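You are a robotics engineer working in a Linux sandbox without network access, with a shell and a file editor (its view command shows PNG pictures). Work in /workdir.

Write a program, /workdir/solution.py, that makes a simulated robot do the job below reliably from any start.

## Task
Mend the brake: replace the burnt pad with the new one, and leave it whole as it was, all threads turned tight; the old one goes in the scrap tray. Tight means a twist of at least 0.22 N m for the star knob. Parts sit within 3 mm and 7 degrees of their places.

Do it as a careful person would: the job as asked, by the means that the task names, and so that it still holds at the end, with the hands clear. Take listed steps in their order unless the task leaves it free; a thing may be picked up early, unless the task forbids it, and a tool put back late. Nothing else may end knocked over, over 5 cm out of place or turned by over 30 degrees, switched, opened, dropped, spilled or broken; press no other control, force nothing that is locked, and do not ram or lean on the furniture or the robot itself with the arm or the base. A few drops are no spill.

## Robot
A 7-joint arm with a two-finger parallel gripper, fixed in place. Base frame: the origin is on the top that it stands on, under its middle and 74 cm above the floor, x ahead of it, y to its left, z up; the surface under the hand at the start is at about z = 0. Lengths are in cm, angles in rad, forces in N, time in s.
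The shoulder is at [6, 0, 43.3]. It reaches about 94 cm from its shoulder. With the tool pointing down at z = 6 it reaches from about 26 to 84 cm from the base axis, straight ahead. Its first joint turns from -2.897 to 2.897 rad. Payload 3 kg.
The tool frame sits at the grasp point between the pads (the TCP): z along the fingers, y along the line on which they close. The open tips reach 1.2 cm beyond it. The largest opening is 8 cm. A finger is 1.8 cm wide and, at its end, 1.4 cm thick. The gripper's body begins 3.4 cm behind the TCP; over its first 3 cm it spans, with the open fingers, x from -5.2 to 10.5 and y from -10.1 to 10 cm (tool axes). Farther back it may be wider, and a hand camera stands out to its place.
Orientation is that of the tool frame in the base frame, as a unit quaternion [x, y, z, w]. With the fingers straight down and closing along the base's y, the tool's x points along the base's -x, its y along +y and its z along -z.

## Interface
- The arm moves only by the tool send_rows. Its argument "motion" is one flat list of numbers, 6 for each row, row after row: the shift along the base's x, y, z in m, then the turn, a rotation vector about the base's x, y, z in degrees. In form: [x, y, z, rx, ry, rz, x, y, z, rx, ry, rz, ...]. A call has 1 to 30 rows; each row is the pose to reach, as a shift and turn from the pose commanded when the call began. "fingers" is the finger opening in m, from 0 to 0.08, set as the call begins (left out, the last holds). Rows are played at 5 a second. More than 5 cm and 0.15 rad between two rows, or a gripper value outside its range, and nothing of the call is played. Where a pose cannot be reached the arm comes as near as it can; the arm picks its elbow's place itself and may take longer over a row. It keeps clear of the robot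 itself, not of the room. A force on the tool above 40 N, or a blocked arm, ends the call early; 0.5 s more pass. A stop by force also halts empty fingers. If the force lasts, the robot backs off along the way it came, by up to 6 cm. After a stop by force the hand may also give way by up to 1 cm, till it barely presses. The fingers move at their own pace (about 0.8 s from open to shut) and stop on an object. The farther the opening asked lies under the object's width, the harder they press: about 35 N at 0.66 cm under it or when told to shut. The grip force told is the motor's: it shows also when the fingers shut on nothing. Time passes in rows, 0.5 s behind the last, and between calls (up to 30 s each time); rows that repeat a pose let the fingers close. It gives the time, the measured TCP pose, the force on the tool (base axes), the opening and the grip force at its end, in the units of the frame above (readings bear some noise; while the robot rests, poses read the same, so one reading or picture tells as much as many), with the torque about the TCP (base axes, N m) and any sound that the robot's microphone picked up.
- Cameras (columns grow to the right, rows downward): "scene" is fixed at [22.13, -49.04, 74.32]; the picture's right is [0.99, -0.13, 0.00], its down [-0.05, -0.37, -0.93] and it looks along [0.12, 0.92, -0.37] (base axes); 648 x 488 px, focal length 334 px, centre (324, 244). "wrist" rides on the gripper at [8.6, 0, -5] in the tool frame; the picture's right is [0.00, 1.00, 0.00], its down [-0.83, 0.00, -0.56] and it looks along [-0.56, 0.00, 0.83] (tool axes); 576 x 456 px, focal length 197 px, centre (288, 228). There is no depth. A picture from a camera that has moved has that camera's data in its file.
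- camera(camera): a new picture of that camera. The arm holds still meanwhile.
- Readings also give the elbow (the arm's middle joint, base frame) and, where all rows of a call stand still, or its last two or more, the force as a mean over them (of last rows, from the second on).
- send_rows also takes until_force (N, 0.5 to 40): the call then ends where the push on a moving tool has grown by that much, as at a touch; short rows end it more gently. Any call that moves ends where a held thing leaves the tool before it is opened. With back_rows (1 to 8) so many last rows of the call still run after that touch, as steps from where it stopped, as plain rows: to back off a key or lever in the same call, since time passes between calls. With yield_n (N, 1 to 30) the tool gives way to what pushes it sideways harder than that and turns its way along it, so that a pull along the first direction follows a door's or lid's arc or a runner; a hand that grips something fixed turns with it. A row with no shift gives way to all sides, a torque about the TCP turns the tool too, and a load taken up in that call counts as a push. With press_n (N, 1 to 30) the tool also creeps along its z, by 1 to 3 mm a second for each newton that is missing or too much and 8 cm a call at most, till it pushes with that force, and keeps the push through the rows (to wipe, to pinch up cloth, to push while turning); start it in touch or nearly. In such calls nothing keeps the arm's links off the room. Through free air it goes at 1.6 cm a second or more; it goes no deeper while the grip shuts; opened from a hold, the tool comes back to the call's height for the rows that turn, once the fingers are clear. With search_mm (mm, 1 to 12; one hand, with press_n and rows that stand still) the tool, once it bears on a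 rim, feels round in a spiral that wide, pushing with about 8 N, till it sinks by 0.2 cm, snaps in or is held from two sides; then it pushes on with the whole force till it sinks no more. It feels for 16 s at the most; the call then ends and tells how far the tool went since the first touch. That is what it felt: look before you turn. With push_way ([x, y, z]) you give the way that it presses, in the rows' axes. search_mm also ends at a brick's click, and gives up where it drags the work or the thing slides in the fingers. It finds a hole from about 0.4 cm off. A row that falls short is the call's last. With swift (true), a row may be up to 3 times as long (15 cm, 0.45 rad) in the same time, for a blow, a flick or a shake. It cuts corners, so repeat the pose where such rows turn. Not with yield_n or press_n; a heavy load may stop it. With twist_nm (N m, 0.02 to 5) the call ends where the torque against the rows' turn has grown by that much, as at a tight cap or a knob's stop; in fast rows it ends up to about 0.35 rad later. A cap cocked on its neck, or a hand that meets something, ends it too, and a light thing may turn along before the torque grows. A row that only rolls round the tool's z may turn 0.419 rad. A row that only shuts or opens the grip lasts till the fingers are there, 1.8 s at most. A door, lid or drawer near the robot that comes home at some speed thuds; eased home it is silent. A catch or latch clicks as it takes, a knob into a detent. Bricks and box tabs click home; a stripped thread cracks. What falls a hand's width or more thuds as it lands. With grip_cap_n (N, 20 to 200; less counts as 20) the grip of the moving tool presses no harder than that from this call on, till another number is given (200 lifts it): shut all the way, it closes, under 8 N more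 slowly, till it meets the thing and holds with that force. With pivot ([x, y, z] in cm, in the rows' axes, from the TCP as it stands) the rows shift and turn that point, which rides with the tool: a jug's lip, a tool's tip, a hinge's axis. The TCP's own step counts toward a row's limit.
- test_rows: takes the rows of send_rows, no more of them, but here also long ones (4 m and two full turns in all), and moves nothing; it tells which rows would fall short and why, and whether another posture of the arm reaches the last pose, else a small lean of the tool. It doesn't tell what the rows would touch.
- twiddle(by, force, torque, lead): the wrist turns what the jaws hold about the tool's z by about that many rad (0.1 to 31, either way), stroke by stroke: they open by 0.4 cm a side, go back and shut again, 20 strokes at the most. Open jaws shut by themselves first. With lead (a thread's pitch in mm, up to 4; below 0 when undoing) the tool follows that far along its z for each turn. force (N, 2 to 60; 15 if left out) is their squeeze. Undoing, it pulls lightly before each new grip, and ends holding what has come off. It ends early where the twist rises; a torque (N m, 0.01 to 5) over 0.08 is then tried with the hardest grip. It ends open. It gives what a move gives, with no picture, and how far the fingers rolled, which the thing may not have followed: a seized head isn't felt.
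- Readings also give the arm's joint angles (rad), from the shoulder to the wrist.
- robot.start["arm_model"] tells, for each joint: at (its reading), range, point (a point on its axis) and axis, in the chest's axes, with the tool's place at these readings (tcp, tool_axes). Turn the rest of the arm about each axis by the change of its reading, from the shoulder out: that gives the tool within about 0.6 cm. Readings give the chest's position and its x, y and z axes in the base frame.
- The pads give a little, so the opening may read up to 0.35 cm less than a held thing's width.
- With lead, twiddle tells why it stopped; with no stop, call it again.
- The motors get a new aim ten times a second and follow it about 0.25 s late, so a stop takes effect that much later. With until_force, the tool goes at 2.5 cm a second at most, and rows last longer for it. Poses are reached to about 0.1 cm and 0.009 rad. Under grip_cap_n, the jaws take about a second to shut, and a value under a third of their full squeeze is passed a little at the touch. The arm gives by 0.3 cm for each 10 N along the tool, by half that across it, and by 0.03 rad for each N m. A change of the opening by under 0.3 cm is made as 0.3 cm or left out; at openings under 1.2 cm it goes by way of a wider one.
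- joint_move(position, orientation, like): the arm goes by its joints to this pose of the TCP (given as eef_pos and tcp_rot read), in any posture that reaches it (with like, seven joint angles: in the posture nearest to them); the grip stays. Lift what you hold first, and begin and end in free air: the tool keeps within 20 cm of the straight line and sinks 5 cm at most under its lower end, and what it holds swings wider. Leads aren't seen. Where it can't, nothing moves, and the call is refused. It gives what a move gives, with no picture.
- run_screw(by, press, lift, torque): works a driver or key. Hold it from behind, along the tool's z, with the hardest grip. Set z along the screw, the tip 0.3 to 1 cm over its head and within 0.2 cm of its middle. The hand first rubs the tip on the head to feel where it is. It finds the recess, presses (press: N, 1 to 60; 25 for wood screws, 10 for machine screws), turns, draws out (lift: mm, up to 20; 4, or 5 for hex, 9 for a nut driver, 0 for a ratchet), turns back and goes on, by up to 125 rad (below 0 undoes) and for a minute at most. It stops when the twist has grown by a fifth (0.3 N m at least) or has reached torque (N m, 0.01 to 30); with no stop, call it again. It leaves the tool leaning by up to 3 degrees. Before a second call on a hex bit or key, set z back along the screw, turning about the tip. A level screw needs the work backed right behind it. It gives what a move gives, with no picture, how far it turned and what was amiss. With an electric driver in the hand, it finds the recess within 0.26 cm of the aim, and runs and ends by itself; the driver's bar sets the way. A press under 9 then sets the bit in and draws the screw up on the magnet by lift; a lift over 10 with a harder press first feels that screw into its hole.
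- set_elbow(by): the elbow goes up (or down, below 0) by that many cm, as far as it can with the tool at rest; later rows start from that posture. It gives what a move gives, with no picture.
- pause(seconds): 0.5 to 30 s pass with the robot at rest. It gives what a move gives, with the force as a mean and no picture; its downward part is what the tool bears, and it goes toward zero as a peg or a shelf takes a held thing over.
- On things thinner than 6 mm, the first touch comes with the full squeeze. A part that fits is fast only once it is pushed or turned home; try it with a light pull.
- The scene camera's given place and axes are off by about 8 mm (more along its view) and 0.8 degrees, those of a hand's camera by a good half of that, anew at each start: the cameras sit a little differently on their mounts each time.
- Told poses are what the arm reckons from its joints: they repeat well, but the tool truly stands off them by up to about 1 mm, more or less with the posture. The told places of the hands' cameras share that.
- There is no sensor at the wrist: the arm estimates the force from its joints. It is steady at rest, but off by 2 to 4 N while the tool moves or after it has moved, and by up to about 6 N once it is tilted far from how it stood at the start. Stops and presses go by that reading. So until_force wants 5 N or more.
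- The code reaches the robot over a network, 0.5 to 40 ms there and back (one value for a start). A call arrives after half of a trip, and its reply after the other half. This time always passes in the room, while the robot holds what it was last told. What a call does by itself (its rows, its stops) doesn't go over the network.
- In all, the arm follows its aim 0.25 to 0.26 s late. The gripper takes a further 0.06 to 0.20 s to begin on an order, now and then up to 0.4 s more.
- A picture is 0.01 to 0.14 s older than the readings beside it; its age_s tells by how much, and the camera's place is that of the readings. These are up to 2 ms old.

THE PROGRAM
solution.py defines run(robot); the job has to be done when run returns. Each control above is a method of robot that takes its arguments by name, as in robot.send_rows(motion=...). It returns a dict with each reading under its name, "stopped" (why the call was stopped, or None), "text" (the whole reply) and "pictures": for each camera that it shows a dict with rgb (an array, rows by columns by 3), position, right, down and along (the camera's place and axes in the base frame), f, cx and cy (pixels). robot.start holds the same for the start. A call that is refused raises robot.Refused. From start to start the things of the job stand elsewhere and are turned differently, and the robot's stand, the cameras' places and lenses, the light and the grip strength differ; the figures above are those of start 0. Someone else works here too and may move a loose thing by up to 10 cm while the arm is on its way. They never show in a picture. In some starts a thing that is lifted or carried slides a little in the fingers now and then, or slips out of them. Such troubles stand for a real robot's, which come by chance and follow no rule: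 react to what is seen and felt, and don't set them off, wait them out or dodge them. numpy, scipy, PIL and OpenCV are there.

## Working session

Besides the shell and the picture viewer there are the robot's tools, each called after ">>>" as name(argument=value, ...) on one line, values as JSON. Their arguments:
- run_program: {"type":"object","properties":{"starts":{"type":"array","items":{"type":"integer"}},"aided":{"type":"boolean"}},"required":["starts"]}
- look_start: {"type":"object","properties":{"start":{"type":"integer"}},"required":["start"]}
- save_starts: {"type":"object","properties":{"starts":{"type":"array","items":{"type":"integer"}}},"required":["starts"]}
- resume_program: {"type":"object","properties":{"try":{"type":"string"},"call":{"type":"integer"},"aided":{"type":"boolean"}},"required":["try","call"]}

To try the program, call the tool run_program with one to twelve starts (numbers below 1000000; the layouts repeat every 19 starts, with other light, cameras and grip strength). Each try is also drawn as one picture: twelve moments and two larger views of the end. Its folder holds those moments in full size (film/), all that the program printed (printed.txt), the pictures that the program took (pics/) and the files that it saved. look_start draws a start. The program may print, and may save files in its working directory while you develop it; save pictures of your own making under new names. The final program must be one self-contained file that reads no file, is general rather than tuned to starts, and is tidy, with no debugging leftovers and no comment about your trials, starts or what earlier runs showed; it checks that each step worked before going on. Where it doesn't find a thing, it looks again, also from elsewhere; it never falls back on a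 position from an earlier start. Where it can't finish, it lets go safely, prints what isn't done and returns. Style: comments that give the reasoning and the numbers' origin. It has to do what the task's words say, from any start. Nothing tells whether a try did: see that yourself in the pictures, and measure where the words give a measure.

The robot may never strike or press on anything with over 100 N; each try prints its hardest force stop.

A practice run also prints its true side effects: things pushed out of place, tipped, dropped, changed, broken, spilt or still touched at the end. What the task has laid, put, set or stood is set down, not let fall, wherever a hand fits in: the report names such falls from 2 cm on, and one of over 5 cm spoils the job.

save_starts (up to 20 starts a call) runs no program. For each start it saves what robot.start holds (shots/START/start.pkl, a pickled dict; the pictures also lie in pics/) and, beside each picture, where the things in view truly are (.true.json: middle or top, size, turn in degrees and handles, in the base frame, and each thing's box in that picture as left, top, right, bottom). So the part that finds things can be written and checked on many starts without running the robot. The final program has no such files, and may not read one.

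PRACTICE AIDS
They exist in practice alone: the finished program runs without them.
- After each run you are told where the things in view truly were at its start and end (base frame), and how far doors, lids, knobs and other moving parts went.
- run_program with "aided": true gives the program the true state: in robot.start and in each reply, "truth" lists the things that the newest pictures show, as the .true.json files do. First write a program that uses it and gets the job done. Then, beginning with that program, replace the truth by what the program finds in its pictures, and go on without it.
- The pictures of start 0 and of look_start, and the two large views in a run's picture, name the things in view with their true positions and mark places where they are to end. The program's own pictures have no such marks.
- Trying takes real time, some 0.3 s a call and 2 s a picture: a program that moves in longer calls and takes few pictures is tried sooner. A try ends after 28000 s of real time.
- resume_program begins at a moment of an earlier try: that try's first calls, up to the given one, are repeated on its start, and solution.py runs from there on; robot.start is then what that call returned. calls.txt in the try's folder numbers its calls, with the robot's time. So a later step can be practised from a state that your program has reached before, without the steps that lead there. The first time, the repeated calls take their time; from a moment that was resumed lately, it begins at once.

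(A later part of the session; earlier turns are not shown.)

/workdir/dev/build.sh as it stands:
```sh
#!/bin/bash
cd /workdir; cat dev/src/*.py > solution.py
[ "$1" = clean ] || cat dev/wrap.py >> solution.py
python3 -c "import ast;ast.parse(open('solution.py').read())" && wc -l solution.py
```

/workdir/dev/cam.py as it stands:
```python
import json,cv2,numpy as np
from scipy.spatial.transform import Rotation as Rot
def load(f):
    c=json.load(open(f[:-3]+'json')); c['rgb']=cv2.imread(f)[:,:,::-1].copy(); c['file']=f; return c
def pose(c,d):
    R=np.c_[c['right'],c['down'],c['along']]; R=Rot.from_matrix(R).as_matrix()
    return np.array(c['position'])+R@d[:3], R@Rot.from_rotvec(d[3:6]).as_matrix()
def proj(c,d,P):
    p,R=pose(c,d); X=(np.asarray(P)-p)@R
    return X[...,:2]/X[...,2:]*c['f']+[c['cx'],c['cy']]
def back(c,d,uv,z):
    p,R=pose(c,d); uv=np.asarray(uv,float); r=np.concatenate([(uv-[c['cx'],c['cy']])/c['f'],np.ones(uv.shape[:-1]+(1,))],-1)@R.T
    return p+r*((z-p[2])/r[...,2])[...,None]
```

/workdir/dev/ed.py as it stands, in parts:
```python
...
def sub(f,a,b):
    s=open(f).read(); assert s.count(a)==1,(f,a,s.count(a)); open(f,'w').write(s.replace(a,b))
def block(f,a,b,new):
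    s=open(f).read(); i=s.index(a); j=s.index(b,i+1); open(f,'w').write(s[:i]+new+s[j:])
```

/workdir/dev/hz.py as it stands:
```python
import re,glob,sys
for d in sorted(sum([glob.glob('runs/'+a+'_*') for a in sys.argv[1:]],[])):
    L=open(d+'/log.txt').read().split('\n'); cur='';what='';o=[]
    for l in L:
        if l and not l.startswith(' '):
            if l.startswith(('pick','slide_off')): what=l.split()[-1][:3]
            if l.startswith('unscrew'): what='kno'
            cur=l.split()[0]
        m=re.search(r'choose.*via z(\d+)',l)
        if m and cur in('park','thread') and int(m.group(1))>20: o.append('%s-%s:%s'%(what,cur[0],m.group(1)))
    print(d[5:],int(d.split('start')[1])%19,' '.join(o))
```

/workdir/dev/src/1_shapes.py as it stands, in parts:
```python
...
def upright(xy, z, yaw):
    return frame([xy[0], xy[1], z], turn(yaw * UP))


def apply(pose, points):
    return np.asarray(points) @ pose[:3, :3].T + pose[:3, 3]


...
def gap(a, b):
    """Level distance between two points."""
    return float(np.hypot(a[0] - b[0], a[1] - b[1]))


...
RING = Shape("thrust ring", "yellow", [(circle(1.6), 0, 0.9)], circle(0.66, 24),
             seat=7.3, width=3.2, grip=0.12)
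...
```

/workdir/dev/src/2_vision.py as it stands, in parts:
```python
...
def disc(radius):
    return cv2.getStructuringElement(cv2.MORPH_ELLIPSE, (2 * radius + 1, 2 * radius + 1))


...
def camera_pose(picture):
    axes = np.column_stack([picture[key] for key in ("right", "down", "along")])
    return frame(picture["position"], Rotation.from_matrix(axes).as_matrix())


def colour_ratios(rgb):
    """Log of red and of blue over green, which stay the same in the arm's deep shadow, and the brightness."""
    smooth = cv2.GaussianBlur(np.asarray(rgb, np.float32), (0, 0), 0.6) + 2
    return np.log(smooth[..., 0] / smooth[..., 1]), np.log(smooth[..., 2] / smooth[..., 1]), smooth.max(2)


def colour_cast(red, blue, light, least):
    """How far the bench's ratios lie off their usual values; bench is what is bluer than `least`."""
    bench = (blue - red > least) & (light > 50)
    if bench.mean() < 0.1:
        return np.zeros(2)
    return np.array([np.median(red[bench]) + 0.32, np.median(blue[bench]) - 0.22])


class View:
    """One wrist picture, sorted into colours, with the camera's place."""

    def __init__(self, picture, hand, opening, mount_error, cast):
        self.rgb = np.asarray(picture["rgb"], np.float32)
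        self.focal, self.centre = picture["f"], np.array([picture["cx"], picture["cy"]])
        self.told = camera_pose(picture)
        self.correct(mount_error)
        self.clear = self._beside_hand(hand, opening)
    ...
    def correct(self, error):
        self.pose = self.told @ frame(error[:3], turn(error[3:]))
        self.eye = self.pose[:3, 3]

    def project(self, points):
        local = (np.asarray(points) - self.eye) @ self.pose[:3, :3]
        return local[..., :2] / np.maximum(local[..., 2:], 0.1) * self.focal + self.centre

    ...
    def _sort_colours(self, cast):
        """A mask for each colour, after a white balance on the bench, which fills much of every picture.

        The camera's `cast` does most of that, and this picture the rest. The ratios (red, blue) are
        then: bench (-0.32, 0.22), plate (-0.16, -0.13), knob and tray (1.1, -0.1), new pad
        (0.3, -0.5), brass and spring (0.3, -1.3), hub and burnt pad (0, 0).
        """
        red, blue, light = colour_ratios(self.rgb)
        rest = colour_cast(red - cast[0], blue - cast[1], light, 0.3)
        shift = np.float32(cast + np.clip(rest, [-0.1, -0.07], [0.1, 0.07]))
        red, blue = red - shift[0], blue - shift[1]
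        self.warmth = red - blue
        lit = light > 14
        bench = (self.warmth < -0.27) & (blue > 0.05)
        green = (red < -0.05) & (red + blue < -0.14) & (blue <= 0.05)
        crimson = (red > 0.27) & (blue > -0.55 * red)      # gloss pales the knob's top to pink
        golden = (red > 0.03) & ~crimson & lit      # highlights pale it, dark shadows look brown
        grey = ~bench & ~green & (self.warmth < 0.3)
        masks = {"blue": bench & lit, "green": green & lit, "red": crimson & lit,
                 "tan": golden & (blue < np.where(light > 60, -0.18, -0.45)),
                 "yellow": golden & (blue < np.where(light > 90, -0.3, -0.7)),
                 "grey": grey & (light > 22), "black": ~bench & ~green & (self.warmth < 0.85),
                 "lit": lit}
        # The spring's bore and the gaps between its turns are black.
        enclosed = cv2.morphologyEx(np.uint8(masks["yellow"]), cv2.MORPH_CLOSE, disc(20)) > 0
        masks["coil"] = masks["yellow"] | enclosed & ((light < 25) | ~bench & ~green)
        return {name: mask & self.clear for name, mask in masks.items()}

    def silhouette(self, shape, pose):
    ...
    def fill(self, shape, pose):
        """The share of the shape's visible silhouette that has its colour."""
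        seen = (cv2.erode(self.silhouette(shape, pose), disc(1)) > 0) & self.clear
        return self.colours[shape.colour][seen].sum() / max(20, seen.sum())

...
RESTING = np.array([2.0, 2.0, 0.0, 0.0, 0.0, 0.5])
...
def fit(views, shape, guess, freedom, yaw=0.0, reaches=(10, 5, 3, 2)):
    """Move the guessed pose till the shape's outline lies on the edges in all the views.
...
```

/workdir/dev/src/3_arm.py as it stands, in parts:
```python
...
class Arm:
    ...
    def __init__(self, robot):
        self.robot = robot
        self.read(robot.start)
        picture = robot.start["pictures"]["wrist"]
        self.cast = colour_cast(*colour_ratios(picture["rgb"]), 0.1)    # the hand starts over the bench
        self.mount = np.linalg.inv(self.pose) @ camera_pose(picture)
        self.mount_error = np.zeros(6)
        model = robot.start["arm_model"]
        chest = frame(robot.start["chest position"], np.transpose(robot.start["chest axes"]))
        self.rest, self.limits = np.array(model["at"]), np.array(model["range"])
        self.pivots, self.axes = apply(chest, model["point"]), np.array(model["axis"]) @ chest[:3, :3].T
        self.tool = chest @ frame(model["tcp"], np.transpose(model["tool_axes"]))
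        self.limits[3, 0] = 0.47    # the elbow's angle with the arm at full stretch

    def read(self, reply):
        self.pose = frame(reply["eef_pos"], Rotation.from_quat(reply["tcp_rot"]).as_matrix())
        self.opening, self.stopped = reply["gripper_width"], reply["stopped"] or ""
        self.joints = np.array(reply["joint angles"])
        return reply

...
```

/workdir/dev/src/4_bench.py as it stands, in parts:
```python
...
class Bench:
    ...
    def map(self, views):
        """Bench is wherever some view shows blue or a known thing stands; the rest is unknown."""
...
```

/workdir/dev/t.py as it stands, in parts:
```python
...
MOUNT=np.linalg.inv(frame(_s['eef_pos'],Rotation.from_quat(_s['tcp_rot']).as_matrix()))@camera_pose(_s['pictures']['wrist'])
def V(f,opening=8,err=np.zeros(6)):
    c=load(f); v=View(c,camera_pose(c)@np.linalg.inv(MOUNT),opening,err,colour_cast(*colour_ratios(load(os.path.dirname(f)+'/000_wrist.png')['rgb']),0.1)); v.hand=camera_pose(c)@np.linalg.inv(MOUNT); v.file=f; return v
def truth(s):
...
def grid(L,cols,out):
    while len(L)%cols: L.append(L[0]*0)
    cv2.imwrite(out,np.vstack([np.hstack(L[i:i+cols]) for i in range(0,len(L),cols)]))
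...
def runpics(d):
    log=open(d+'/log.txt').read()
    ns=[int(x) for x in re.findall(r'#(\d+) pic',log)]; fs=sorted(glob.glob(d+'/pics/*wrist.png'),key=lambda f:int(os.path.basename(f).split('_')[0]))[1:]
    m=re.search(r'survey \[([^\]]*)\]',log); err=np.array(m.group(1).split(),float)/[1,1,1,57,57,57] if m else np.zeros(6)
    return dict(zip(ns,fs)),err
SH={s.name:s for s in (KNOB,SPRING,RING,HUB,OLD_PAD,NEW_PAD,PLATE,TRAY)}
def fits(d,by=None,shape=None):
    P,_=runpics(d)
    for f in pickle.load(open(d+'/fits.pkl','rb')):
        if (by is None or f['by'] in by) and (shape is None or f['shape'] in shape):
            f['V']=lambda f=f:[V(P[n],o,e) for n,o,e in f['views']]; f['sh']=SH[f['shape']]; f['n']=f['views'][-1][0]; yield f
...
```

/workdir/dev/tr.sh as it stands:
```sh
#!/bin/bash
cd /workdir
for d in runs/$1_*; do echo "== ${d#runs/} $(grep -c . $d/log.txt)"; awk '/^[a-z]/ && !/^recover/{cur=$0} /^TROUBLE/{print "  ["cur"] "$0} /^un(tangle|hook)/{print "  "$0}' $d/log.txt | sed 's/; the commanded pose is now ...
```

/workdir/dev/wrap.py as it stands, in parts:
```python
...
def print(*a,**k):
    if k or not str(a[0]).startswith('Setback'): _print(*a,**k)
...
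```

```bash
cd /workdir; cat dev/ed.py; cat > /tmp/e.py <<'E'
exec(open('/workdir/dev/ed.py').read())
block(Vi,'def colour_cast(','class View:','''def bench_offset(red, blue, light, least=0.3):
    """How far the bench's ratios lie off their usual values; bench is what is bluer than `least`."""
    bench = (blue - red > least) & (light > 50)
    if bench.mean() < 0.1:
        return np.zeros(2)
    return np.array([np.median(red[bench]) + 0.32, np.median(blue[bench]) - 0.22])


def colour_cast(rgb):
    """The camera's cast, from a picture with much bench in it. The first, lax pass allows for a warm one."""
    red, blue, light = colour_ratios(rgb)
    rough = bench_offset(red, blue, light, 0.1)
    return rough + bench_offset(red - rough[0], blue - rough[1], light)


''')
sub(Vi,'rest = colour_cast(red - cast[0], blue - cast[1], light, 0.3)','rest = bench_offset(red - cast[0], blue - cast[1], light)')
sub(A,'self.cast = colour_cast(*colour_ratios(picture["rgb"]), 0.1)    # the hand starts over the bench','self.cast = colour_cast(picture["rgb"])     # the hand starts over the bench')
E
python3 /tmp/e.py; sed -i "s/colour_cast(\*colour_ratios(load(os.path.dirname(f)+'\/000_wrist.png')\['rgb'\]),0.1)/colour_cast(load(os.path.dirname(f)+'\/000_wrist.png')['rgb'])/" dev/t.py; grep -n "colour_cast\|bench_offset\|^class View" dev/src/* dev/t.py | cut -c1-200; dev/build.sh; awk 'length>110' dev/src/*
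```

```text
S='/workdir/dev/src/1_shapes.py'; Vi='/workdir/dev/src/2_vision.py'; A='/workdir/dev/src/3_arm.py'; B='/workdir/dev/src/4_bench.py'; J='/workdir/dev/src/5_job.py'; W='/workdir/dev/wrap.py'
def sub(f,a,b):
    s=open(f).read(); assert s.count(a)==1,(f,a,s.count(a)); open(f,'w').write(s.replace(a,b))
def block(f,a,b,new):
    s=open(f).read(); i=s.index(a); j=s.index(b,i+1); open(f,'w').write(s[:i]+new+s[j:])
dev/src/2_vision.py:36:def bench_offset(red, blue, light, least=0.3):
dev/src/2_vision.py:44:def colour_cast(rgb):
dev/src/2_vision.py:47:    rough = bench_offset(red, blue, light, 0.1)
dev/src/2_vision.py:48:    return rough + bench_offset(red - rough[0], blue - rough[1], light)
dev/src/2_vision.py:51:class View:
dev/src/2_vision.py:91:        rest = bench_offset(red - cast[0], blue - cast[1], light)
dev/src/3_arm.py:74:        self.cast = colour_cast(picture["rgb"])     # the hand starts over the bench
dev/t.py:9:    c=load(f); v=View(c,camera_pose(c)@np.linalg.inv(MOUNT),opening,err,colour_cast(load(os.path.dirname(f)+'/000_wrist.png')['rgb'])); v.hand=camera_pose(c)@np.linalg.inv(MOUNT); v.file=f;
1856 solution.py
```

>>> run_program(starts=[2039,1003,24,36,1048,2108,2052,2053,2054,2055,2056,2057], aided=true)

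```text
start 2039: the program ran to its end; ended at 922 s after 349 calls; force stops 0; side effects: none; picture: runs/061_start2039/film.png
truly, at the start (base frame, cm): new pad middle [27.1, -46.0, 0.5], turned -83.0 degrees; brake hub middle [31.5, -39.2, 5.6], turned 135.0 degrees; brass thrust ring middle [31.5, -39.2, 7.7], turned 135.0 degrees; yellow spring middle [31.5, -39.2, 9.8], turned 135.0 degrees; star knob middle [31.5, -39.2, 12.6], turned 135.0 degrees; burnt pad middle [31.5, -39.2, 3.4], turned 135.0 degrees; scrap tray top [9.2, -23.3, 0.3], turned -45.0 degrees; leaflet middle [17.4, -75.0, 13.3], turned 137.0 degrees; scrap tray middle [9.2, -23.3, 1.5], turned 135.0 degrees
truly, at the end (base frame, cm): brake hub middle [31.5, -39.2, 5.6], turned 136.0 degrees; star knob middle [31.5, -39.2, 12.6], turned 73.0 degrees; burnt pad middle [8.9, -23.8, 0.9], turned 2.0 degrees; scrap tray top [9.2, -23.3, 0.3], turned -45.0 degrees; scrap tray middle [9.2, -23.3, 1.5], turned 135.0 degrees; leaflet middle [17.4, -75.0, 13.3], turned 137.0 degrees
The brake is mended.

start 1003: the program ran to its end; ended at 1017 s after 387 calls; force stops 0; side effects: none; picture: runs/061_start1003/film.png
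truly, at the start (base frame, cm): new pad middle [23.5, 52.3, 0.5], turned -3.0 degrees; brake hub middle [10.5, 55.0, 5.6], turned -90.0 degrees; brass thrust ring middle [10.5, 55.0, 7.7], turned -90.0 degrees; yellow spring middle [10.5, 55.0, 9.8], turned -90.0 degrees; star knob middle [10.5, 55.0, 12.6], turned -90.0 degrees; burnt pad middle [10.5, 55.0, 3.4], turned -90.0 degrees; scrap tray top [15.0, 28.0, 0.3], turned 90.0 degrees; scrap tray middle [15.0, 28.0, 1.5], turned -90.0 degrees
truly, at the end (base frame, cm): brake hub middle [10.5, 55.1, 5.6], turned 78.0 degrees; yellow spring middle [10.5, 55.0, 9.8], turned -120.0 degrees; star knob middle [10.5, 55.0, 12.6], turned 27.0 degrees; burnt pad middle [15.0, 27.8, 0.9], turned -151.0 degrees; scrap tray top [15.0, 28.0, 0.3], turned 90.0 degrees; scrap tray middle [15.0, 28.0, 1.5], turned -90.0 degrees; leaflet middle [40.0, 83.3, 13.3], turned -79.0 degrees
The brake is mended.

start 24: the program ran to its end; ended at 689 s after 402 calls; force stops 0; side effects: none; picture: runs/061_start24/film.png
truly, at the start (base frame, cm): new pad middle [22.9, 65.1, 0.5], turned 147.0 degrees; brake hub middle [20.5, 50.0, 5.6], turned -90.0 degrees; brass thrust ring middle [20.5, 50.0, 7.7], turned -90.0 degrees; star knob middle [20.5, 50.0, 12.6], turned -90.0 degrees; scrap tray top [25.0, 23.0, 0.3], turned 90.0 degrees; trial roll middle [64.0, -5.0, 4.9], turned -60.0 degrees; scrap tray middle [25.0, 23.0, 1.5], turned -90.0 degrees
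truly, at the end (base frame, cm): new pad middle [22.9, 65.1, 0.5], turned 147.0 degrees; brake hub middle [20.5, 50.0, 5.6], turned -90.0 degrees; brass thrust ring middle [6.6, 51.9, 0.5], turned -120.0 degrees; yellow spring middle [43.9, 28.1, 1.6], turned -90.0 degrees; star knob middle [34.0, 40.0, 1.3], turned 119.0 degrees; burnt pad middle [20.5, 50.0, 3.5], turned -90.0 degrees; scrap tray top [25.0, 23.0, 0.3], turned 90.0 degrees
Not done: the burnt pad is still on the brake

start 36: the program ran to its end; ended at 876 s after 342 calls; force stops 0; side effects: none; picture: runs/061_start36/film.png
truly, at the start (base frame, cm): new pad middle [68.9, 33.1, 0.5], turned -164.0 degrees; brake hub middle [39.2, 24.4, 5.6], turned -135.0 degrees; brass thrust ring middle [39.2, 24.4, 7.7], turned -135.0 degrees; yellow spring middle [39.2, 24.4, 9.8], turned -135.0 degrees; star knob middle [39.2, 24.4, 12.6], turned -135.0 degrees; burnt pad middle [39.2, 24.4, 3.4], turned -135.0 degrees; scrap tray top [23.3, 2.1, 0.3], turned 45.0 degrees; leaflet middle [83.1, 14.7, 13.3], turned -126.0 degrees
truly, at the end (base frame, cm): new pad middle [39.2, 24.4, 3.4], turned 135.0 degrees; brake hub middle [39.2, 24.4, 5.6], turned -134.0 degrees; brass thrust ring middle [39.2, 24.4, 7.7], turned -135.0 degrees; yellow spring middle [39.2, 24.4, 9.8], turned -136.0 degrees; star knob middle [39.2, 24.4, 12.6], turned 167.0 degrees; burnt pad middle [23.9, 1.6, 0.9], turned 103.0 degrees; scrap tray top [23.3, 2.1, 0.3], turned 45.0 degrees; scrap tray middle [23.3, 2.1, 1.5], turned -135.0 degrees
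The brake is mended.

start 1048: the program ran to its end; ended at 955 s after 367 calls; force stops 0; side effects: none; picture: runs/061_start1048/film.png
truly, at the start (base frame, cm): new pad middle [27.9, 44.3, 0.5], turned 109.0 degrees; brake hub middle [10.5, 50.0, 5.6], turned -90.0 degrees; brass thrust ring middle [10.5, 50.0, 7.7], turned -90.0 degrees; yellow spring middle [10.5, 50.0, 9.8], turned -90.0 degrees; star knob middle [10.5, 50.0, 12.6], turned -90.0 degrees; burnt pad middle [10.5, 50.0, 3.4], turned -90.0 degrees; scrap tray top [15.0, 23.0, 0.3], turned 90.0 degrees; scrap tray middle [15.0, 23.0, 1.5], turned -90.0 degrees
truly, at the end (base frame, cm): new pad middle [10.5, 50.0, 3.4], turned -90.0 degrees; brake hub middle [10.5, 50.0, 5.6], turned -90.0 degrees; brass thrust ring middle [10.5, 50.0, 7.7], turned -90.0 degrees; yellow spring middle [10.4, 50.0, 9.8], turned 0.0 degrees; star knob middle [10.5, 50.0, 12.6], turned -138.0 degrees; burnt pad middle [14.7, 25.9, 0.9], turned -136.0 degrees; scrap tray top [14.8, 23.0, 0.3], turned 90.0 degrees; leaflet middle [29.9, 85.1, 13.3], turned -91.0 degrees; scrap tray middle [14.8, 23.0, 1.5], turned -90.0 degrees
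The brake is mended.

start 2108: the program ran to its end; ended at 927 s after 344 calls; force stops 0; side effects: none; picture: runs/061_start2108/film.png
truly, at the start (base frame, cm): new pad middle [27.2, 73.1, 0.5], turned -112.0 degrees; brake hub middle [15.5, 55.0, 5.6], turned -90.0 degrees; brass thrust ring middle [15.5, 55.0, 7.7], turned -90.0 degrees; yellow spring middle [15.5, 55.0, 9.8], turned -90.0 degrees; star knob middle [15.5, 55.0, 12.6], turned -90.0 degrees; burnt pad middle [15.5, 55.0, 3.4], turned -90.0 degrees; scrap tray top [20.0, 28.0, 0.3], turned 90.0 degrees
truly, at the end (base frame, cm): new pad middle [15.5, 55.1, 3.4], turned -90.0 degrees; brake hub middle [15.5, 55.0, 5.6], turned -90.0 degrees; brass thrust ring middle [15.5, 55.0, 7.7], turned -89.0 degrees; yellow spring middle [15.5, 54.9, 9.8], turned -90.0 degrees; star knob middle [15.5, 55.0, 12.6], turned -148.0 degrees; burnt pad middle [20.7, 28.0, 0.9], turned 120.0 degrees; scrap tray top [20.0, 28.0, 0.3], turned 90.0 degrees; scrap tray middle [20.0, 28.0, 1.5], turned -90.0 degrees; leaflet middle [48.9, 78.9, 13.3], turned -84.0 degrees
The brake is mended.

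start 2052: the program ran to its end; ended at 917 s after 344 calls; force stops 0; side effects: none; picture: runs/061_start2052/film.png
truly, at the start (base frame, cm): new pad middle [28.4, 62.7, 0.5], turned 165.0 degrees; brake hub middle [15.5, 55.0, 5.6], turned -90.0 degrees; brass thrust ring middle [15.5, 55.0, 7.7], turned -90.0 degrees; yellow spring middle [15.5, 55.0, 9.8], turned -90.0 degrees; star knob middle [15.5, 55.0, 12.6], turned -90.0 degrees; burnt pad middle [15.5, 55.0, 3.4], turned -90.0 degrees; scrap tray top [20.0, 28.0, 0.3], turned 90.0 degrees; scrap tray middle [20.0, 28.0, 1.5], turned -90.0 degrees
truly, at the end (base frame, cm): brake hub middle [15.5, 55.0, 5.6], turned -91.0 degrees; yellow spring middle [15.6, 55.1, 9.8], turned -89.0 degrees; star knob middle [15.5, 55.0, 12.6], turned -157.0 degrees; burnt pad middle [20.7, 28.1, 0.9], turned 150.0 degrees; scrap tray top [20.0, 28.0, 0.3], turned 90.0 degrees; scrap tray middle [20.0, 28.0, 1.5], turned -90.0 degrees
The brake is mended.

start 2053: the program ran to its end; ended at 957 s after 371 calls; force stops 0; side effects: none; picture: runs/061_start2053/film.png
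truly, at the start (base frame, cm): new pad middle [33.8, 62.3, 0.5], turned 151.0 degrees; brake hub middle [20.5, 45.0, 5.6], turned -90.0 degrees; yellow spring middle [20.5, 45.0, 9.8], turned -90.0 degrees; star knob middle [20.5, 45.0, 12.6], turned -90.0 degrees; burnt pad middle [20.5, 45.0, 3.4], turned -90.0 degrees; scrap tray top [25.0, 18.0, 0.3], turned 90.0 degrees; scrap tray middle [25.0, 18.0, 1.5], turned -90.0 degrees
truly, at the end (base frame, cm): brake hub middle [20.5, 45.0, 5.6], turned -93.0 degrees; yellow spring middle [20.4, 45.0, 9.8], turned -106.0 degrees; star knob middle [20.5, 45.0, 12.6], turned 70.0 degrees; burnt pad middle [25.8, 18.0, 0.9], turned 160.0 degrees; scrap tray top [25.0, 18.0, 0.3], turned 90.0 degrees; scrap tray middle [25.0, 18.0, 1.5], turned -90.0 degrees; leaflet middle [52.3, 72.5, 13.3], turned -94.0 degrees
The brake is mended.

start 2054: the program ran to its end; ended at 1005 s after 440 calls; force stops 0; side effects: none; picture: runs/061_start2054/film.png
truly, at the start (base frame, cm): new pad middle [18.9, 65.8, 0.5], turned -72.0 degrees; brake hub middle [20.5, 50.0, 5.6], turned -90.0 degrees; brass thrust ring middle [20.5, 50.0, 7.7], turned -90.0 degrees; yellow spring middle [20.5, 50.0, 9.8], turned -90.0 degrees; star knob middle [20.5, 50.0, 12.6], turned -90.0 degrees; burnt pad middle [20.5, 50.0, 3.4], turned -90.0 degrees; scrap tray top [25.0, 23.0, 0.3], turned 90.0 degrees
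truly, at the end (base frame, cm): brake hub middle [20.5, 50.1, 5.6], turned 117.0 degrees; yellow spring middle [20.4, 50.0, 9.8], turned -90.0 degrees; star knob middle [20.5, 50.0, 12.6], turned 92.0 degrees; burnt pad middle [24.9, 23.0, 0.9], turned -5.0 degrees; scrap tray top [25.0, 23.0, 0.3], turned 90.0 degrees; scrap tray middle [25.0, 23.0, 1.5], turned -90.0 degrees; leaflet middle [54.3, 75.9, 13.3], turned -98.0 degrees
The brake is mended.

start 2055: the program ran to its end; ended at 942 s after 346 calls; force stops 1, the hardest at 40 N; side effects: none; picture: runs/061_start2055/film.png
truly, at the start (base frame, cm): new pad middle [27.9, 44.3, 0.5], turned 109.0 degrees; brake hub middle [10.5, 50.0, 5.6], turned -90.0 degrees; yellow spring middle [10.5, 50.0, 9.8], turned -90.0 degrees; star knob middle [10.5, 50.0, 12.6], turned -90.0 degrees; burnt pad middle [10.5, 50.0, 3.4], turned -90.0 degrees; scrap tray top [15.0, 23.0, 0.3], turned 90.0 degrees
truly, at the end (base frame, cm): new pad middle [10.5, 50.0, 3.4], turned -89.0 degrees; brake hub middle [10.5, 50.0, 5.6], turned -74.0 degrees; brass thrust ring middle [10.4, 50.0, 7.7], turned -90.0 degrees; yellow spring middle [10.5, 50.1, 9.8], turned -1.0 degrees; star knob middle [10.5, 50.0, 12.6], turned 39.0 degrees; burnt pad middle [14.9, 26.0, 0.9], turned -120.0 degrees; scrap tray top [14.9, 23.0, 0.3], turned 90.0 degrees; leaflet middle [29.8, 85.1, 13.3], turned -91.0 degrees; scrap tray middle [14.9, 23.0, 1.5], turned -90.0 degrees
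The brake is mended.

start 2056: the program ran to its end; ended at 912 s after 337 calls; force stops 0; side effects: none; picture: runs/061_start2056/film.png
truly, at the start (base frame, cm): new pad middle [24.0, 73.7, 0.5], turned -172.0 degrees; brake hub middle [20.5, 55.0, 5.6], turned -90.0 degrees; brass thrust ring middle [20.5, 55.0, 7.7], turned -90.0 degrees; yellow spring middle [20.5, 55.0, 9.8], turned -90.0 degrees; star knob middle [20.5, 55.0, 12.6], turned -90.0 degrees; burnt pad middle [20.5, 55.0, 3.4], turned -90.0 degrees; scrap tray top [25.0, 28.0, 0.3], turned 90.0 degrees
truly, at the end (base frame, cm): new pad middle [20.5, 55.0, 3.4], turned 0.0 degrees; brake hub middle [20.5, 55.0, 5.6], turned -90.0 degrees; yellow spring middle [20.4, 55.0, 9.8], turned 105.0 degrees; star knob middle [20.5, 55.0, 12.6], turned -157.0 degrees; burnt pad middle [25.0, 28.0, 0.9], turned 155.0 degrees; scrap tray top [25.0, 28.0, 0.3], turned 90.0 degrees; scrap tray middle [25.0, 28.0, 1.5], turned -90.0 degrees; leaflet middle [50.5, 83.8, 13.3], turned -79.0 degrees
The brake is mended.

start 2057: the program ran to its end; ended at 937 s after 347 calls; force stops 0; side effects: none; picture: runs/061_start2057/film.png
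truly, at the start (base frame, cm): new pad middle [22.9, 65.1, 0.5], turned 147.0 degrees; brake hub middle [20.5, 50.0, 5.6], turned -90.0 degrees; brass thrust ring middle [20.5, 50.0, 7.7], turned -90.0 degrees; yellow spring middle [20.5, 50.0, 9.8], turned -90.0 degrees; star knob middle [20.5, 50.0, 12.6], turned -90.0 degrees; burnt pad middle [20.5, 50.0, 3.4], turned -90.0 degrees; scrap tray top [25.0, 23.0, 0.3], turned 90.0 degrees
truly, at the end (base frame, cm): new pad middle [20.5, 50.0, 3.4], turned 179.0 degrees; brake hub middle [20.5, 50.0, 5.6], turned -76.0 degrees; brass thrust ring middle [20.4, 50.0, 7.7], turned -90.0 degrees; yellow spring middle [20.4, 50.0, 9.8], turned -89.0 degrees; star knob middle [20.5, 50.0, 12.6], turned -97.0 degrees; burnt pad middle [24.8, 23.1, 0.9], turned 86.0 degrees; scrap tray top [25.0, 23.0, 0.3], turned 90.0 degrees; leaflet middle [54.1, 68.6, 13.3], turned -75.0 degrees; scrap tray middle [25.0, 23.0, 1.5], turned -90.0 degrees
The brake is mended.
```

```bash
cd /workdir; dev/tr.sh 061; grep -n "TROUBLE" -B6 runs/061_start24/log.txt | cut -c1-200 | head -90; grep -n "40 N\|above" runs/061_start2055/log.txt | cut -c1-220
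```

```text
061_start1003  [park] the hub landed on something (last support 0.51);
061_start1048  [pick star knob] the star knob is not where it was (last support 0.00);
061_start2039
061_start2052
061_start2053  [park] SLIP;  [slide_off hub] SLIP;
061_start2054  [park] SLIP;  [pick hub] the hub is not where it was (last support 0.44);
061_start2055
061_start2056
061_start2057
061_start2108
061_start24  [park] the thrust ring is not where it was (last support 0.43);  [inspect thrust ring] there is no clear stance within reach (last support 0.69);  [inspect thrust ring] there is no clear stance within reach (last support 0.69);  [inspect thrust ring] there is no clear stance within reach (last support 0.33);  [inspect thrust ring] there is no clear stance within reach (last support 0.33);  [inspect thrust ring] the thrust ring was not found (last support 0.23);  [inspect thrust ring] there is no clear stance within reach (last support 0.35);  [inspect thrust ring] there is no clear stance within reach (last support 0.35);  [inspect thrust ring] the thrust ring was not found (last support 0.47);  untangle;  [inspect thrust ring] the thrust ring was not found (last support 0.55);  [inspect thrust ring] the thrust ring was not found (last support 0.31);
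061_start36
061_start2052 0 pad-t:24;061_start2055 3 pad-t:26;061_start2056 4 hub-t:21;061_start2057 5 pad-t:24;061_start2108 18 pad-t:22;
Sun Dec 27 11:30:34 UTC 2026
84-   refit_hold thrust ring [ 6.44 51.97  6.23] y60.2 t1.7 in-tool [-1.13  0.03  1.45] lp 48.9 s0.88 TRUE [6.6, 51.9, 6.5] y-119.0 t0
85-   #107 send_rows t329 [6.59, 52.24, 2.3] F [0.3, -1.3, -0.4] w 3.09 24.0   
86-   #108 send_rows t331 [6.49, 52.33, 1.55] F [-0.1, -2.5, -0.2] w 3.09 24.0  stopped in row 9: the force on the tool changed by as much as was aske 
87-   lower -0.30
88-   #109 send_rows t333 [6.49, 52.33, 1.55] F [-0.2, -2.2, -0.7] w 4.59 0.1   
89-   #111 pic
90:TROUBLE the thrust ring is not where it was (last support 0.43)
--
120-   #156 pic
121-   choose [ 2.45 65.15 31.05] tw71 yaw164 p34 cost 0.00 (best 0.00) via z31
122-   #160 pic
123-   choose [31.37 54.74 31.05] tw71 yaw136 p34 cost 0.00 (best 0.00) via z31
124-   #164 pic
125-inspect thrust ring
126:TROUBLE there is no clear stance within reach (last support 0.69)
127:TROUBLE there is no clear stance within reach (last support 0.69)
--
132-   inspect none TRUE [6.6, 51.9, 0.5] y-120.0 t0
133-   choose [ 2.58 36.21 31.05] tw54 yaw149 p34 cost 0.34 (best 0.34) via z31
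134-   #176 pic
135-   choose [ 2.45 65.15 31.05] tw71 yaw164 p34 cost 0.00 (best 0.00) via z31
136-   #180 pic
137-inspect thrust ring
138:TROUBLE there is no clear stance within reach (last support 0.33)
139:TROUBLE there is no clear stance within reach (last support 0.33)
140-   choose [16.44 64.41 23.05] tw71 yaw152 p34 cost 0.00 (best 0.00) via z31
141-   #184 pic
142-   choose [13.18 58.25 22.97] tw69 yaw152 p34 cost 0.00 (best 0.00) via z23
143-   #188 pic
144-   inspect none TRUE [6.6, 51.9, 0.5] y-120.0 t0
145:TROUBLE the thrust ring was not found (last support 0.23)
--
149-retrieve thrust ring
150-search thrust ring
151-   #193 send_rows t438 [13.26, 58.24, 23.0] F [0.7, 0.9, 1.5] w 7.99 0.0   
152-   choose [ 2.31 50.91 31.05] tw100 yaw-166 p34 cost 0.52 (best 0.52) via z31
153-   #197 pic
154-inspect thrust ring
155:TROUBLE there is no clear stance within reach (last support 0.35)
156:TROUBLE there is no clear stance within reach (last support 0.35)
--
180-   choose [30.29 52.75 31.05] tw101 yaw166 p34 cost 0.52 (best 0.52) via z31
181-   #240 pic
182-   choose [ 4.19 37.8  31.05] tw27 yaw119 p34 cost 0.79 (best 0.79) via z31
183-   #244 pic
184-   choose [ 2.43 62.89 31.05] tw101 yaw-166 p34 cost 0.52 (best 0.52) via z31
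185-   #248 pic
186:TROUBLE the thrust ring was not found (last support 0.47)
--
222-inspect thrust ring
223-   choose [ 5.35 56.26 11.05] tw14 yaw104 p34 cost 1.34 (best 1.34) via z31
224-   #308 pic
225-   choose [12.18 58.03 11.07] tw21 yaw105 p34 cost 0.70 (best 0.70) via z13
226-   #312 pic
227-   inspect none TRUE [6.6, 51.9, 0.5] y-120.0 t0
228:TROUBLE the thrust ring was not found (last support 0.55)
--
277-   #388 pic
278-   choose [32.98 22.53 11.01] tw35 yaw75 p34 cost 0.01 (best 0.01) via z11
279-   #392 pic
280-   inspect none TRUE [6.6, 51.9, 0.5] y-120.0 t0
281-   choose [ 3.55 60.92 31.05] tw132 yaw-136 p34 cost 1.05 (best 1.05) via z31
282-   #397 pic
283:TROUBLE the thrust ring was not found (last support 0.31)
32:   #50 twiddle t254 [10.49, 49.99, 14.27] F [-0.4, -0.6, -0.7] w 4.73 22.7 -12.566 the force on the tool passed its limit at 40 N (the readings are from  [ 0.41  0.81  0.98  2.27 -1.17  0.73 -3.37]
```

View /workdir/runs/061_start24/film.png

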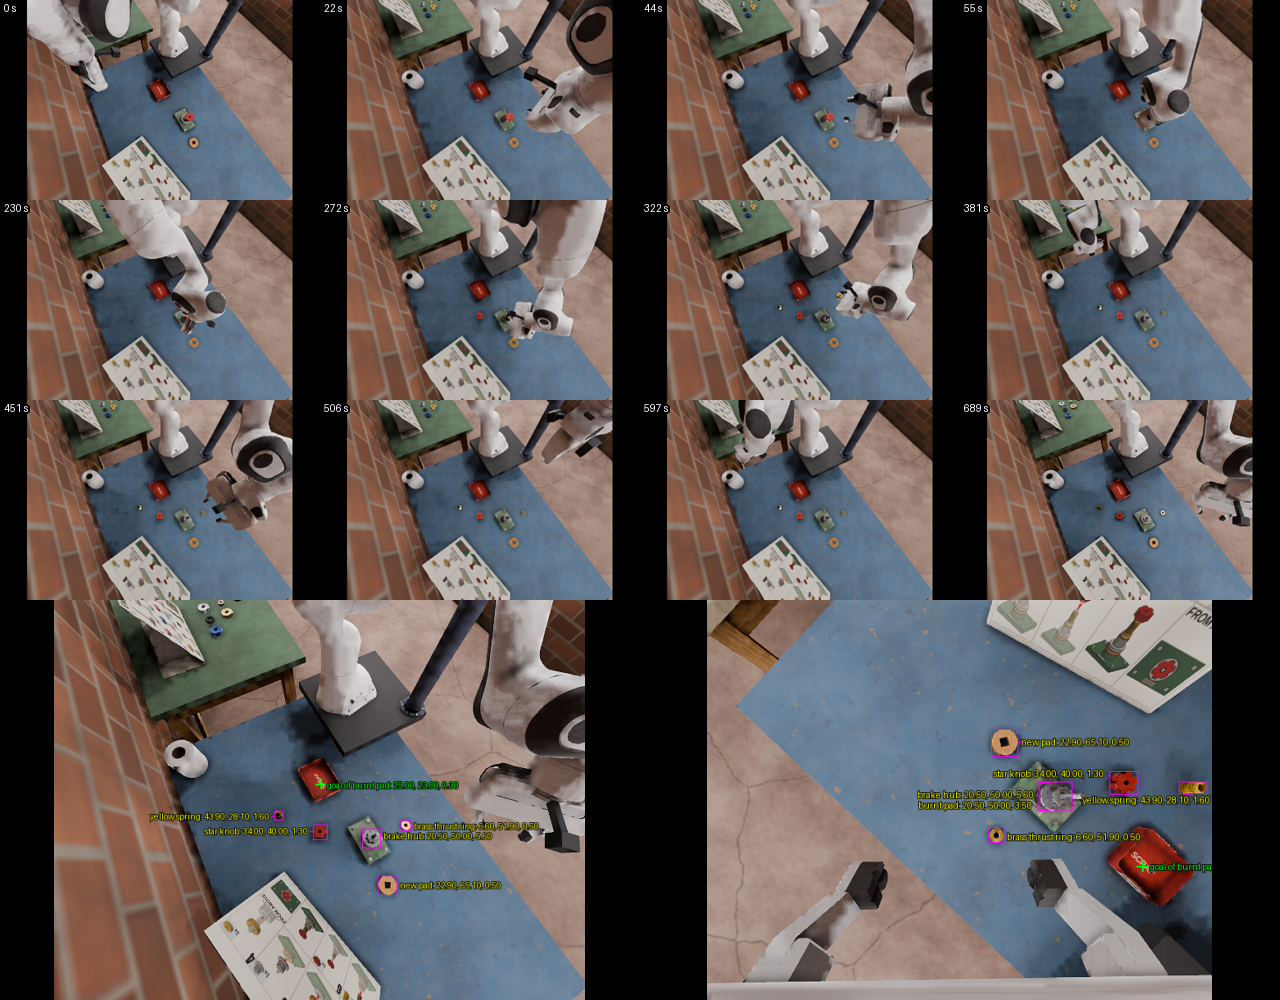

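```bash
cd /workdir; sed -n 40,70p dev/t.py; cat > dev/t40.py <<'E'
exec(open('/workdir/dev/t.py').read())
d='runs/061_start24'
P,err=runpics(d)
po=upright((6.5,51.95),0,0)
L=[]
for n in (111,308,312,184,188,197):
    v=V(P[n],4.59 if n==111 else 8,err)
    p,s=fit([v],RING,po,RESTING)
    print(n,s,v.fill(RING,p),p[:3,3])
    u=v.project(apply(p,RING.middle)).astype(int)
    h=36
    im=np.pad(v.rgb[:,:,::-1].astype('u1'),((h,h),(h,h),(0,0)))[u[1]:u[1]+2*h,u[0]:u[0]+2*h]
    m=np.pad(np.dstack([v.colours['blue'],v.colours['yellow'],v.colours['yellow']|v.colours['red']]).astype('u1')*255,((h,h),(h,h),(0,0)))[u[1]:u[1]+2*h,u[0]:u[0]+2*h]
    L.append(np.vstack([cv2.resize(x,None,fx=3,fy=3,interpolation=cv2.INTER_NEAREST) for x in (im,m)]))
    r,b,l=colour_ratios(v.rgb); sil=cv2.erode(v.silhouette(RING,p),disc(1))>0
    c=colour_cast(load(d+'/pics/000_wrist.png')['rgb'])
    print(c,np.percentile(np.c_[r[sil]-c[0],b[sil]-c[1],l[sil]],[10,50,90],axis=0).T.ravel())
grid(L,6,'/tmp/o.png')
E
python3 dev/t40.py
```

```text
def crop(v,sh,po,half=50,scale=5,mask=False):
    c=v.project(apply(po,sh.middle)); c=np.int32(np.clip(c,half,[576-half,456-half]))
    box=(c[0]-half,c[1]-half,c[0]+half,c[1]+half); a=draw(v,[(sh,po)],scale,box)
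    if not mask: return a
    r=v.rgb; v.rgb=np.dstack([v.colours[sh.colour]*200.]*3); b=draw(v,[(sh,po)],scale,box); v.rgb=r; return np.vstack([a,b])
111 0.4431818181818182 0.19907048799380325 [ 6.42 52.05  0.  ]
[ 0.16 -0.06] [ -0.04   0.01   0.09  -0.74  -0.63  -0.42 233.39 255.84 256.88]
308 0.5138888888888888 0.345679012345679 [ 6.54 52.06  0.  ]
[ 0.16 -0.06] [  0.01   0.04   0.08  -0.73  -0.64  -0.42 226.42 255.69 256.88]
312 0.011363636363636364 0.017687074829931974 [ 7.36 52.45  0.  ]
[ 0.16 -0.06] [ -0.32  -0.15   0.25  -0.35  -0.1    0.24  49.61 150.48 256.5 ]
184 0.045454545454545456 0.04827586206896552 [ 7.43 51.42  0.  ]
[ 0.16 -0.06] [ -0.31  -0.16   0.13  -0.29   0.03   0.22  76.01 168.47 256.9 ]
188 0.03409090909090909 0.03861003861003861 [ 7.55 52.24  0.  ]
[ 0.16 -0.06] [ -0.32  -0.15   0.15  -0.35  -0.09   0.22  84.63 175.31 256.51]
197 0.3472222222222222 0.43478260869565216 [ 6.48 52.03  0.  ]
[ 0.16 -0.06] [ -0.06   0.05   0.11  -0.6   -0.47  -0.29 230.7  251.32 256.33]
```

View /tmp/o.png

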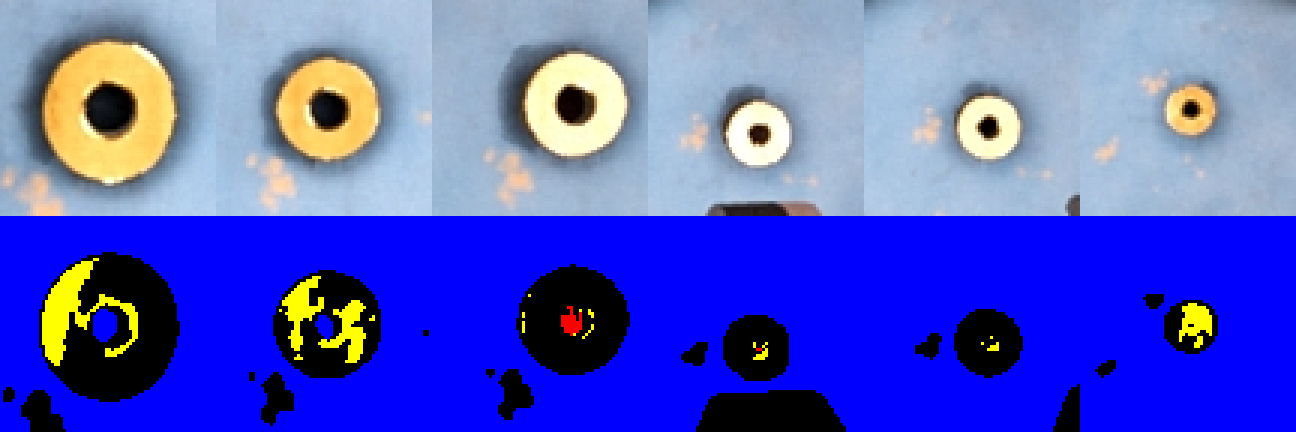

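```bash
cd /workdir; cat > dev/t41.py <<'E'
# regression: recompute all fits of some runs with the present code; save supports/fills
exec(open('/workdir/dev/t.py').read())
from multiprocessing import Pool
def one(d):
    out=[]; cache={}
    P,_=runpics(d)
    cast=colour_cast(load(d+'/pics/000_wrist.png')['rgb'])
    def view(n,o,e):
        if n not in cache:
            c=load(P[n]); cache[n]=View(c,camera_pose(c)@np.linalg.inv(MOUNT),o,e,cast)
        cache[n].correct(e); return cache[n]
    for i,f in enumerate(pickle.load(open(d+'/fits.pkl','rb'))):
        if f['by'] in ('find','scan'): continue
        try: vs=[view(*a) for a in f['views']]
        except KeyError: continue
        sh=SH[f['shape']]
        p,s=fit(vs,sh,*f['args'],**f['kw'])
        t=f['truth']; e=gap(apply(p,sh.middle),t['centre']) if t else -1
        out.append((d,i,f['by'],f['shape'],f['views'][-1][0],s,vs[-1].fill(sh,p),e))
    return out
if __name__=='__main__':
    cv2.setNumThreads(1)
    ds=[d for pat in sys.argv[2:] for d in sorted(glob.glob('runs/'+pat+'_start*')) if os.path.exists(d+'/fits.pkl')]
    with Pool(os.cpu_count()) as p: R=sum(p.map(one,ds,1),[])
    pickle.dump(R,open(sys.argv[1],'wb')); print(len(ds),len(R))
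E
nproc; time OMP_NUM_THREADS=1 python3 dev/t41.py /tmp/r0.pkl 058 059 060 061
```

```text
2
48 4196
real	1m10.806s
user	2m11.522s
sys	0m2.366s
```

```bash
cd /workdir; cat > /tmp/e.py <<'E'
exec(open('/workdir/dev/ed.py').read())
block(Vi,'        bench = (self.warmth < -0.27)','        # The spring\'s bore','''        # Polished brass can glare so that red, and even green, is clipped and the ratios say little.
        clipped = self.rgb > 244
        bench = (self.warmth < -0.27) & (blue > 0.05)
        green = (red < -0.05) & (red + blue < -0.14) & (blue <= 0.05) & ~clipped[..., 0]
        crimson = (red > 0.27) & (blue > -0.55 * red)      # gloss pales the knob's top to pink
        golden = ((red > 0.03) | clipped[..., 0]) & ~crimson & lit
        glare = clipped[..., 0] & clipped[..., 1]
        grey = ~bench & ~green & (self.warmth < 0.3)
        # Dark shadows look brown, so there it takes more to count as tan or yellow.
        masks = {"blue": bench & lit, "green": green & lit, "red": crimson & lit,
                 "tan": golden & (blue < np.where(light > 60, -0.18, -0.45)),
                 "yellow": golden & (blue < np.where(light > 90, -0.3, -0.7)) | glare,
                 "grey": grey & (light > 22), "black": ~bench & ~green & (self.warmth < 0.85),
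                 "lit": lit}
''')
E
python3 /tmp/e.py; python3 dev/t40.py; OMP_NUM_THREADS=1 python3 dev/t41.py /tmp/r1.pkl 058 059 060 061
cat > dev/t42.py <<'E'
import pickle,sys,numpy as np,collections
A=pickle.load(open(sys.argv[1],'rb'));B=pickle.load(open(sys.argv[2],'rb'))
G=collections.defaultdict(list)
for a,b in zip(A,B):
    G[a[2],a[3]].append((a[5],b[5],a[6],b[6],a[7],b[7]))
    if abs(a[5]-b[5])>0.12 and a[2]!='inspect': print(a[0][5:],a[2:5],'s %.2f->%.2f fill %.2f->%.2f e %.2f->%.2f'%(a[5],b[5],a[6],b[6],a[7],b[7]))
np.set_printoptions(precision=2,suppress=True)
for k in sorted(G):
    g=np.array(G[k]); print(k,len(g),'p5',np.percentile(g[:,:2],5,axis=0),'mean',g[:,:2].mean(0))
E
python3 dev/t42.py /tmp/r0.pkl /tmp/r1.pkl
```

```text
111 0.9886363636363636 0.9392049883086516 [ 6.4  52.01  0.  ]
[ 0.16 -0.06] [ -0.04   0.01   0.09  -0.74  -0.62  -0.42 236.92 255.86 256.88]
308 1.0 0.9381761978361669 [ 6.47 51.99  0.  ]
[ 0.16 -0.06] [  0.     0.04   0.08  -0.73  -0.64  -0.43 239.44 255.64 256.88]
312 0.8295454545454546 0.85 [ 6.45 52.03  0.  ]
[ 0.16 -0.06] [ -0.16  -0.15  -0.05  -0.25  -0.16  -0.1  193.07 256.2  256.95]
184 0.8977272727272727 0.8711864406779661 [ 6.41 51.97  0.  ]
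[ 0.16 -0.06] [ -0.16  -0.15  -0.11  -0.11  -0.01   0.04 222.49 256.41 257.  ]
188 1.0 0.8283582089552238 [ 6.42 51.97  0.  ]
[ 0.16 -0.06] [ -0.16  -0.15  -0.11  -0.17  -0.13  -0.09 218.31 255.91 256.89]
197 0.6666666666666666 0.8135593220338984 [ 6.46 52.04  0.  ]
[ 0.16 -0.06] [ -0.06   0.05   0.11  -0.6   -0.47  -0.27 231.36 251.13 256.3 ]
48 4196
058_start2024 ('check_seat', 'spring', 382) s 0.31->0.43 fill 0.98->0.97 e 0.09->0.08
060_start2051 ('check_seat', 'spring', 297) s 0.30->0.43 fill 0.96->0.97 e 0.17->0.16
061_start24 ('confirm', 'thrust ring', 111) s 0.43->0.97 fill 0.20->0.94 e 0.24->0.22
('check_seat', 'hub') 46 p5 [0.65 0.65] mean [0.75 0.75]
('check_seat', 'new pad') 46 p5 [0.65 0.65] mean [0.75 0.75]
('check_seat', 'spring') 46 p5 [0.27 0.27] mean [0.35 0.35]
('check_seat', 'thrust ring') 46 p5 [0.57 0.57] mean [0.65 0.65]
('confirm', 'burnt pad') 189 p5 [0.5 0.5] mean [0.77 0.77]
('confirm', 'hub') 142 p5 [0.6 0.6] mean [0.79 0.79]
('confirm', 'new pad') 222 p5 [0.62 0.62] mean [0.83 0.83]
('confirm', 'spring') 158 p5 [0.85 0.85] mean [0.96 0.96]
('confirm', 'star knob') 296 p5 [0.45 0.45] mean [0.84 0.84]
('confirm', 'thrust ring') 142 p5 [0.76 0.77] mean [0.93 0.94]
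('inspect', 'burnt pad') 32 p5 [0.83 0.83] mean [0.9 0.9]
('inspect', 'hub') 46 p5 [0.22 0.22] mean [0.66 0.66]
('inspect', 'new pad') 16 p5 [0.52 0.52] mean [0.87 0.87]
('inspect', 'spring') 84 p5 [0.37 0.37] mean [0.74 0.74]
('inspect', 'star knob') 132 p5 [0.33 0.33] mean [0.74 0.74]
('inspect', 'thrust ring') 16 p5 [0.47 0.89] mean [0.83 0.93]
('knob_on_spindle', 'star knob') 372 p5 [0.68 0.68] mean [0.76 0.76]
('refit_hold', 'burnt pad') 180 p5 [0.51 0.51] mean [0.78 0.78]
('refit_hold', 'hub') 376 p5 [0.46 0.46] mean [0.69 0.69]
('refit_hold', 'new pad') 102 p5 [0.75 0.75] mean [0.88 0.88]
('refit_hold', 'spring') 485 p5 [0.55 0.55] mean [0.77 0.77]
('refit_hold', 'star knob') 276 p5 [0.21 0.21] mean [0.69 0.69]
('refit_hold', 'thrust ring') 184 p5 [0.81 0.81] mean [0.88 0.88]
('refit_plate', 'brake') 469 p5 [0.77 0.77] mean [0.9 0.9]
('scrap', 'scrap tray') 46 p5 [0.49 0.49] mean [0.76 0.76]
('survey', 'brake') 47 p5 [0.37 0.37] mean [0.56 0.56]
```

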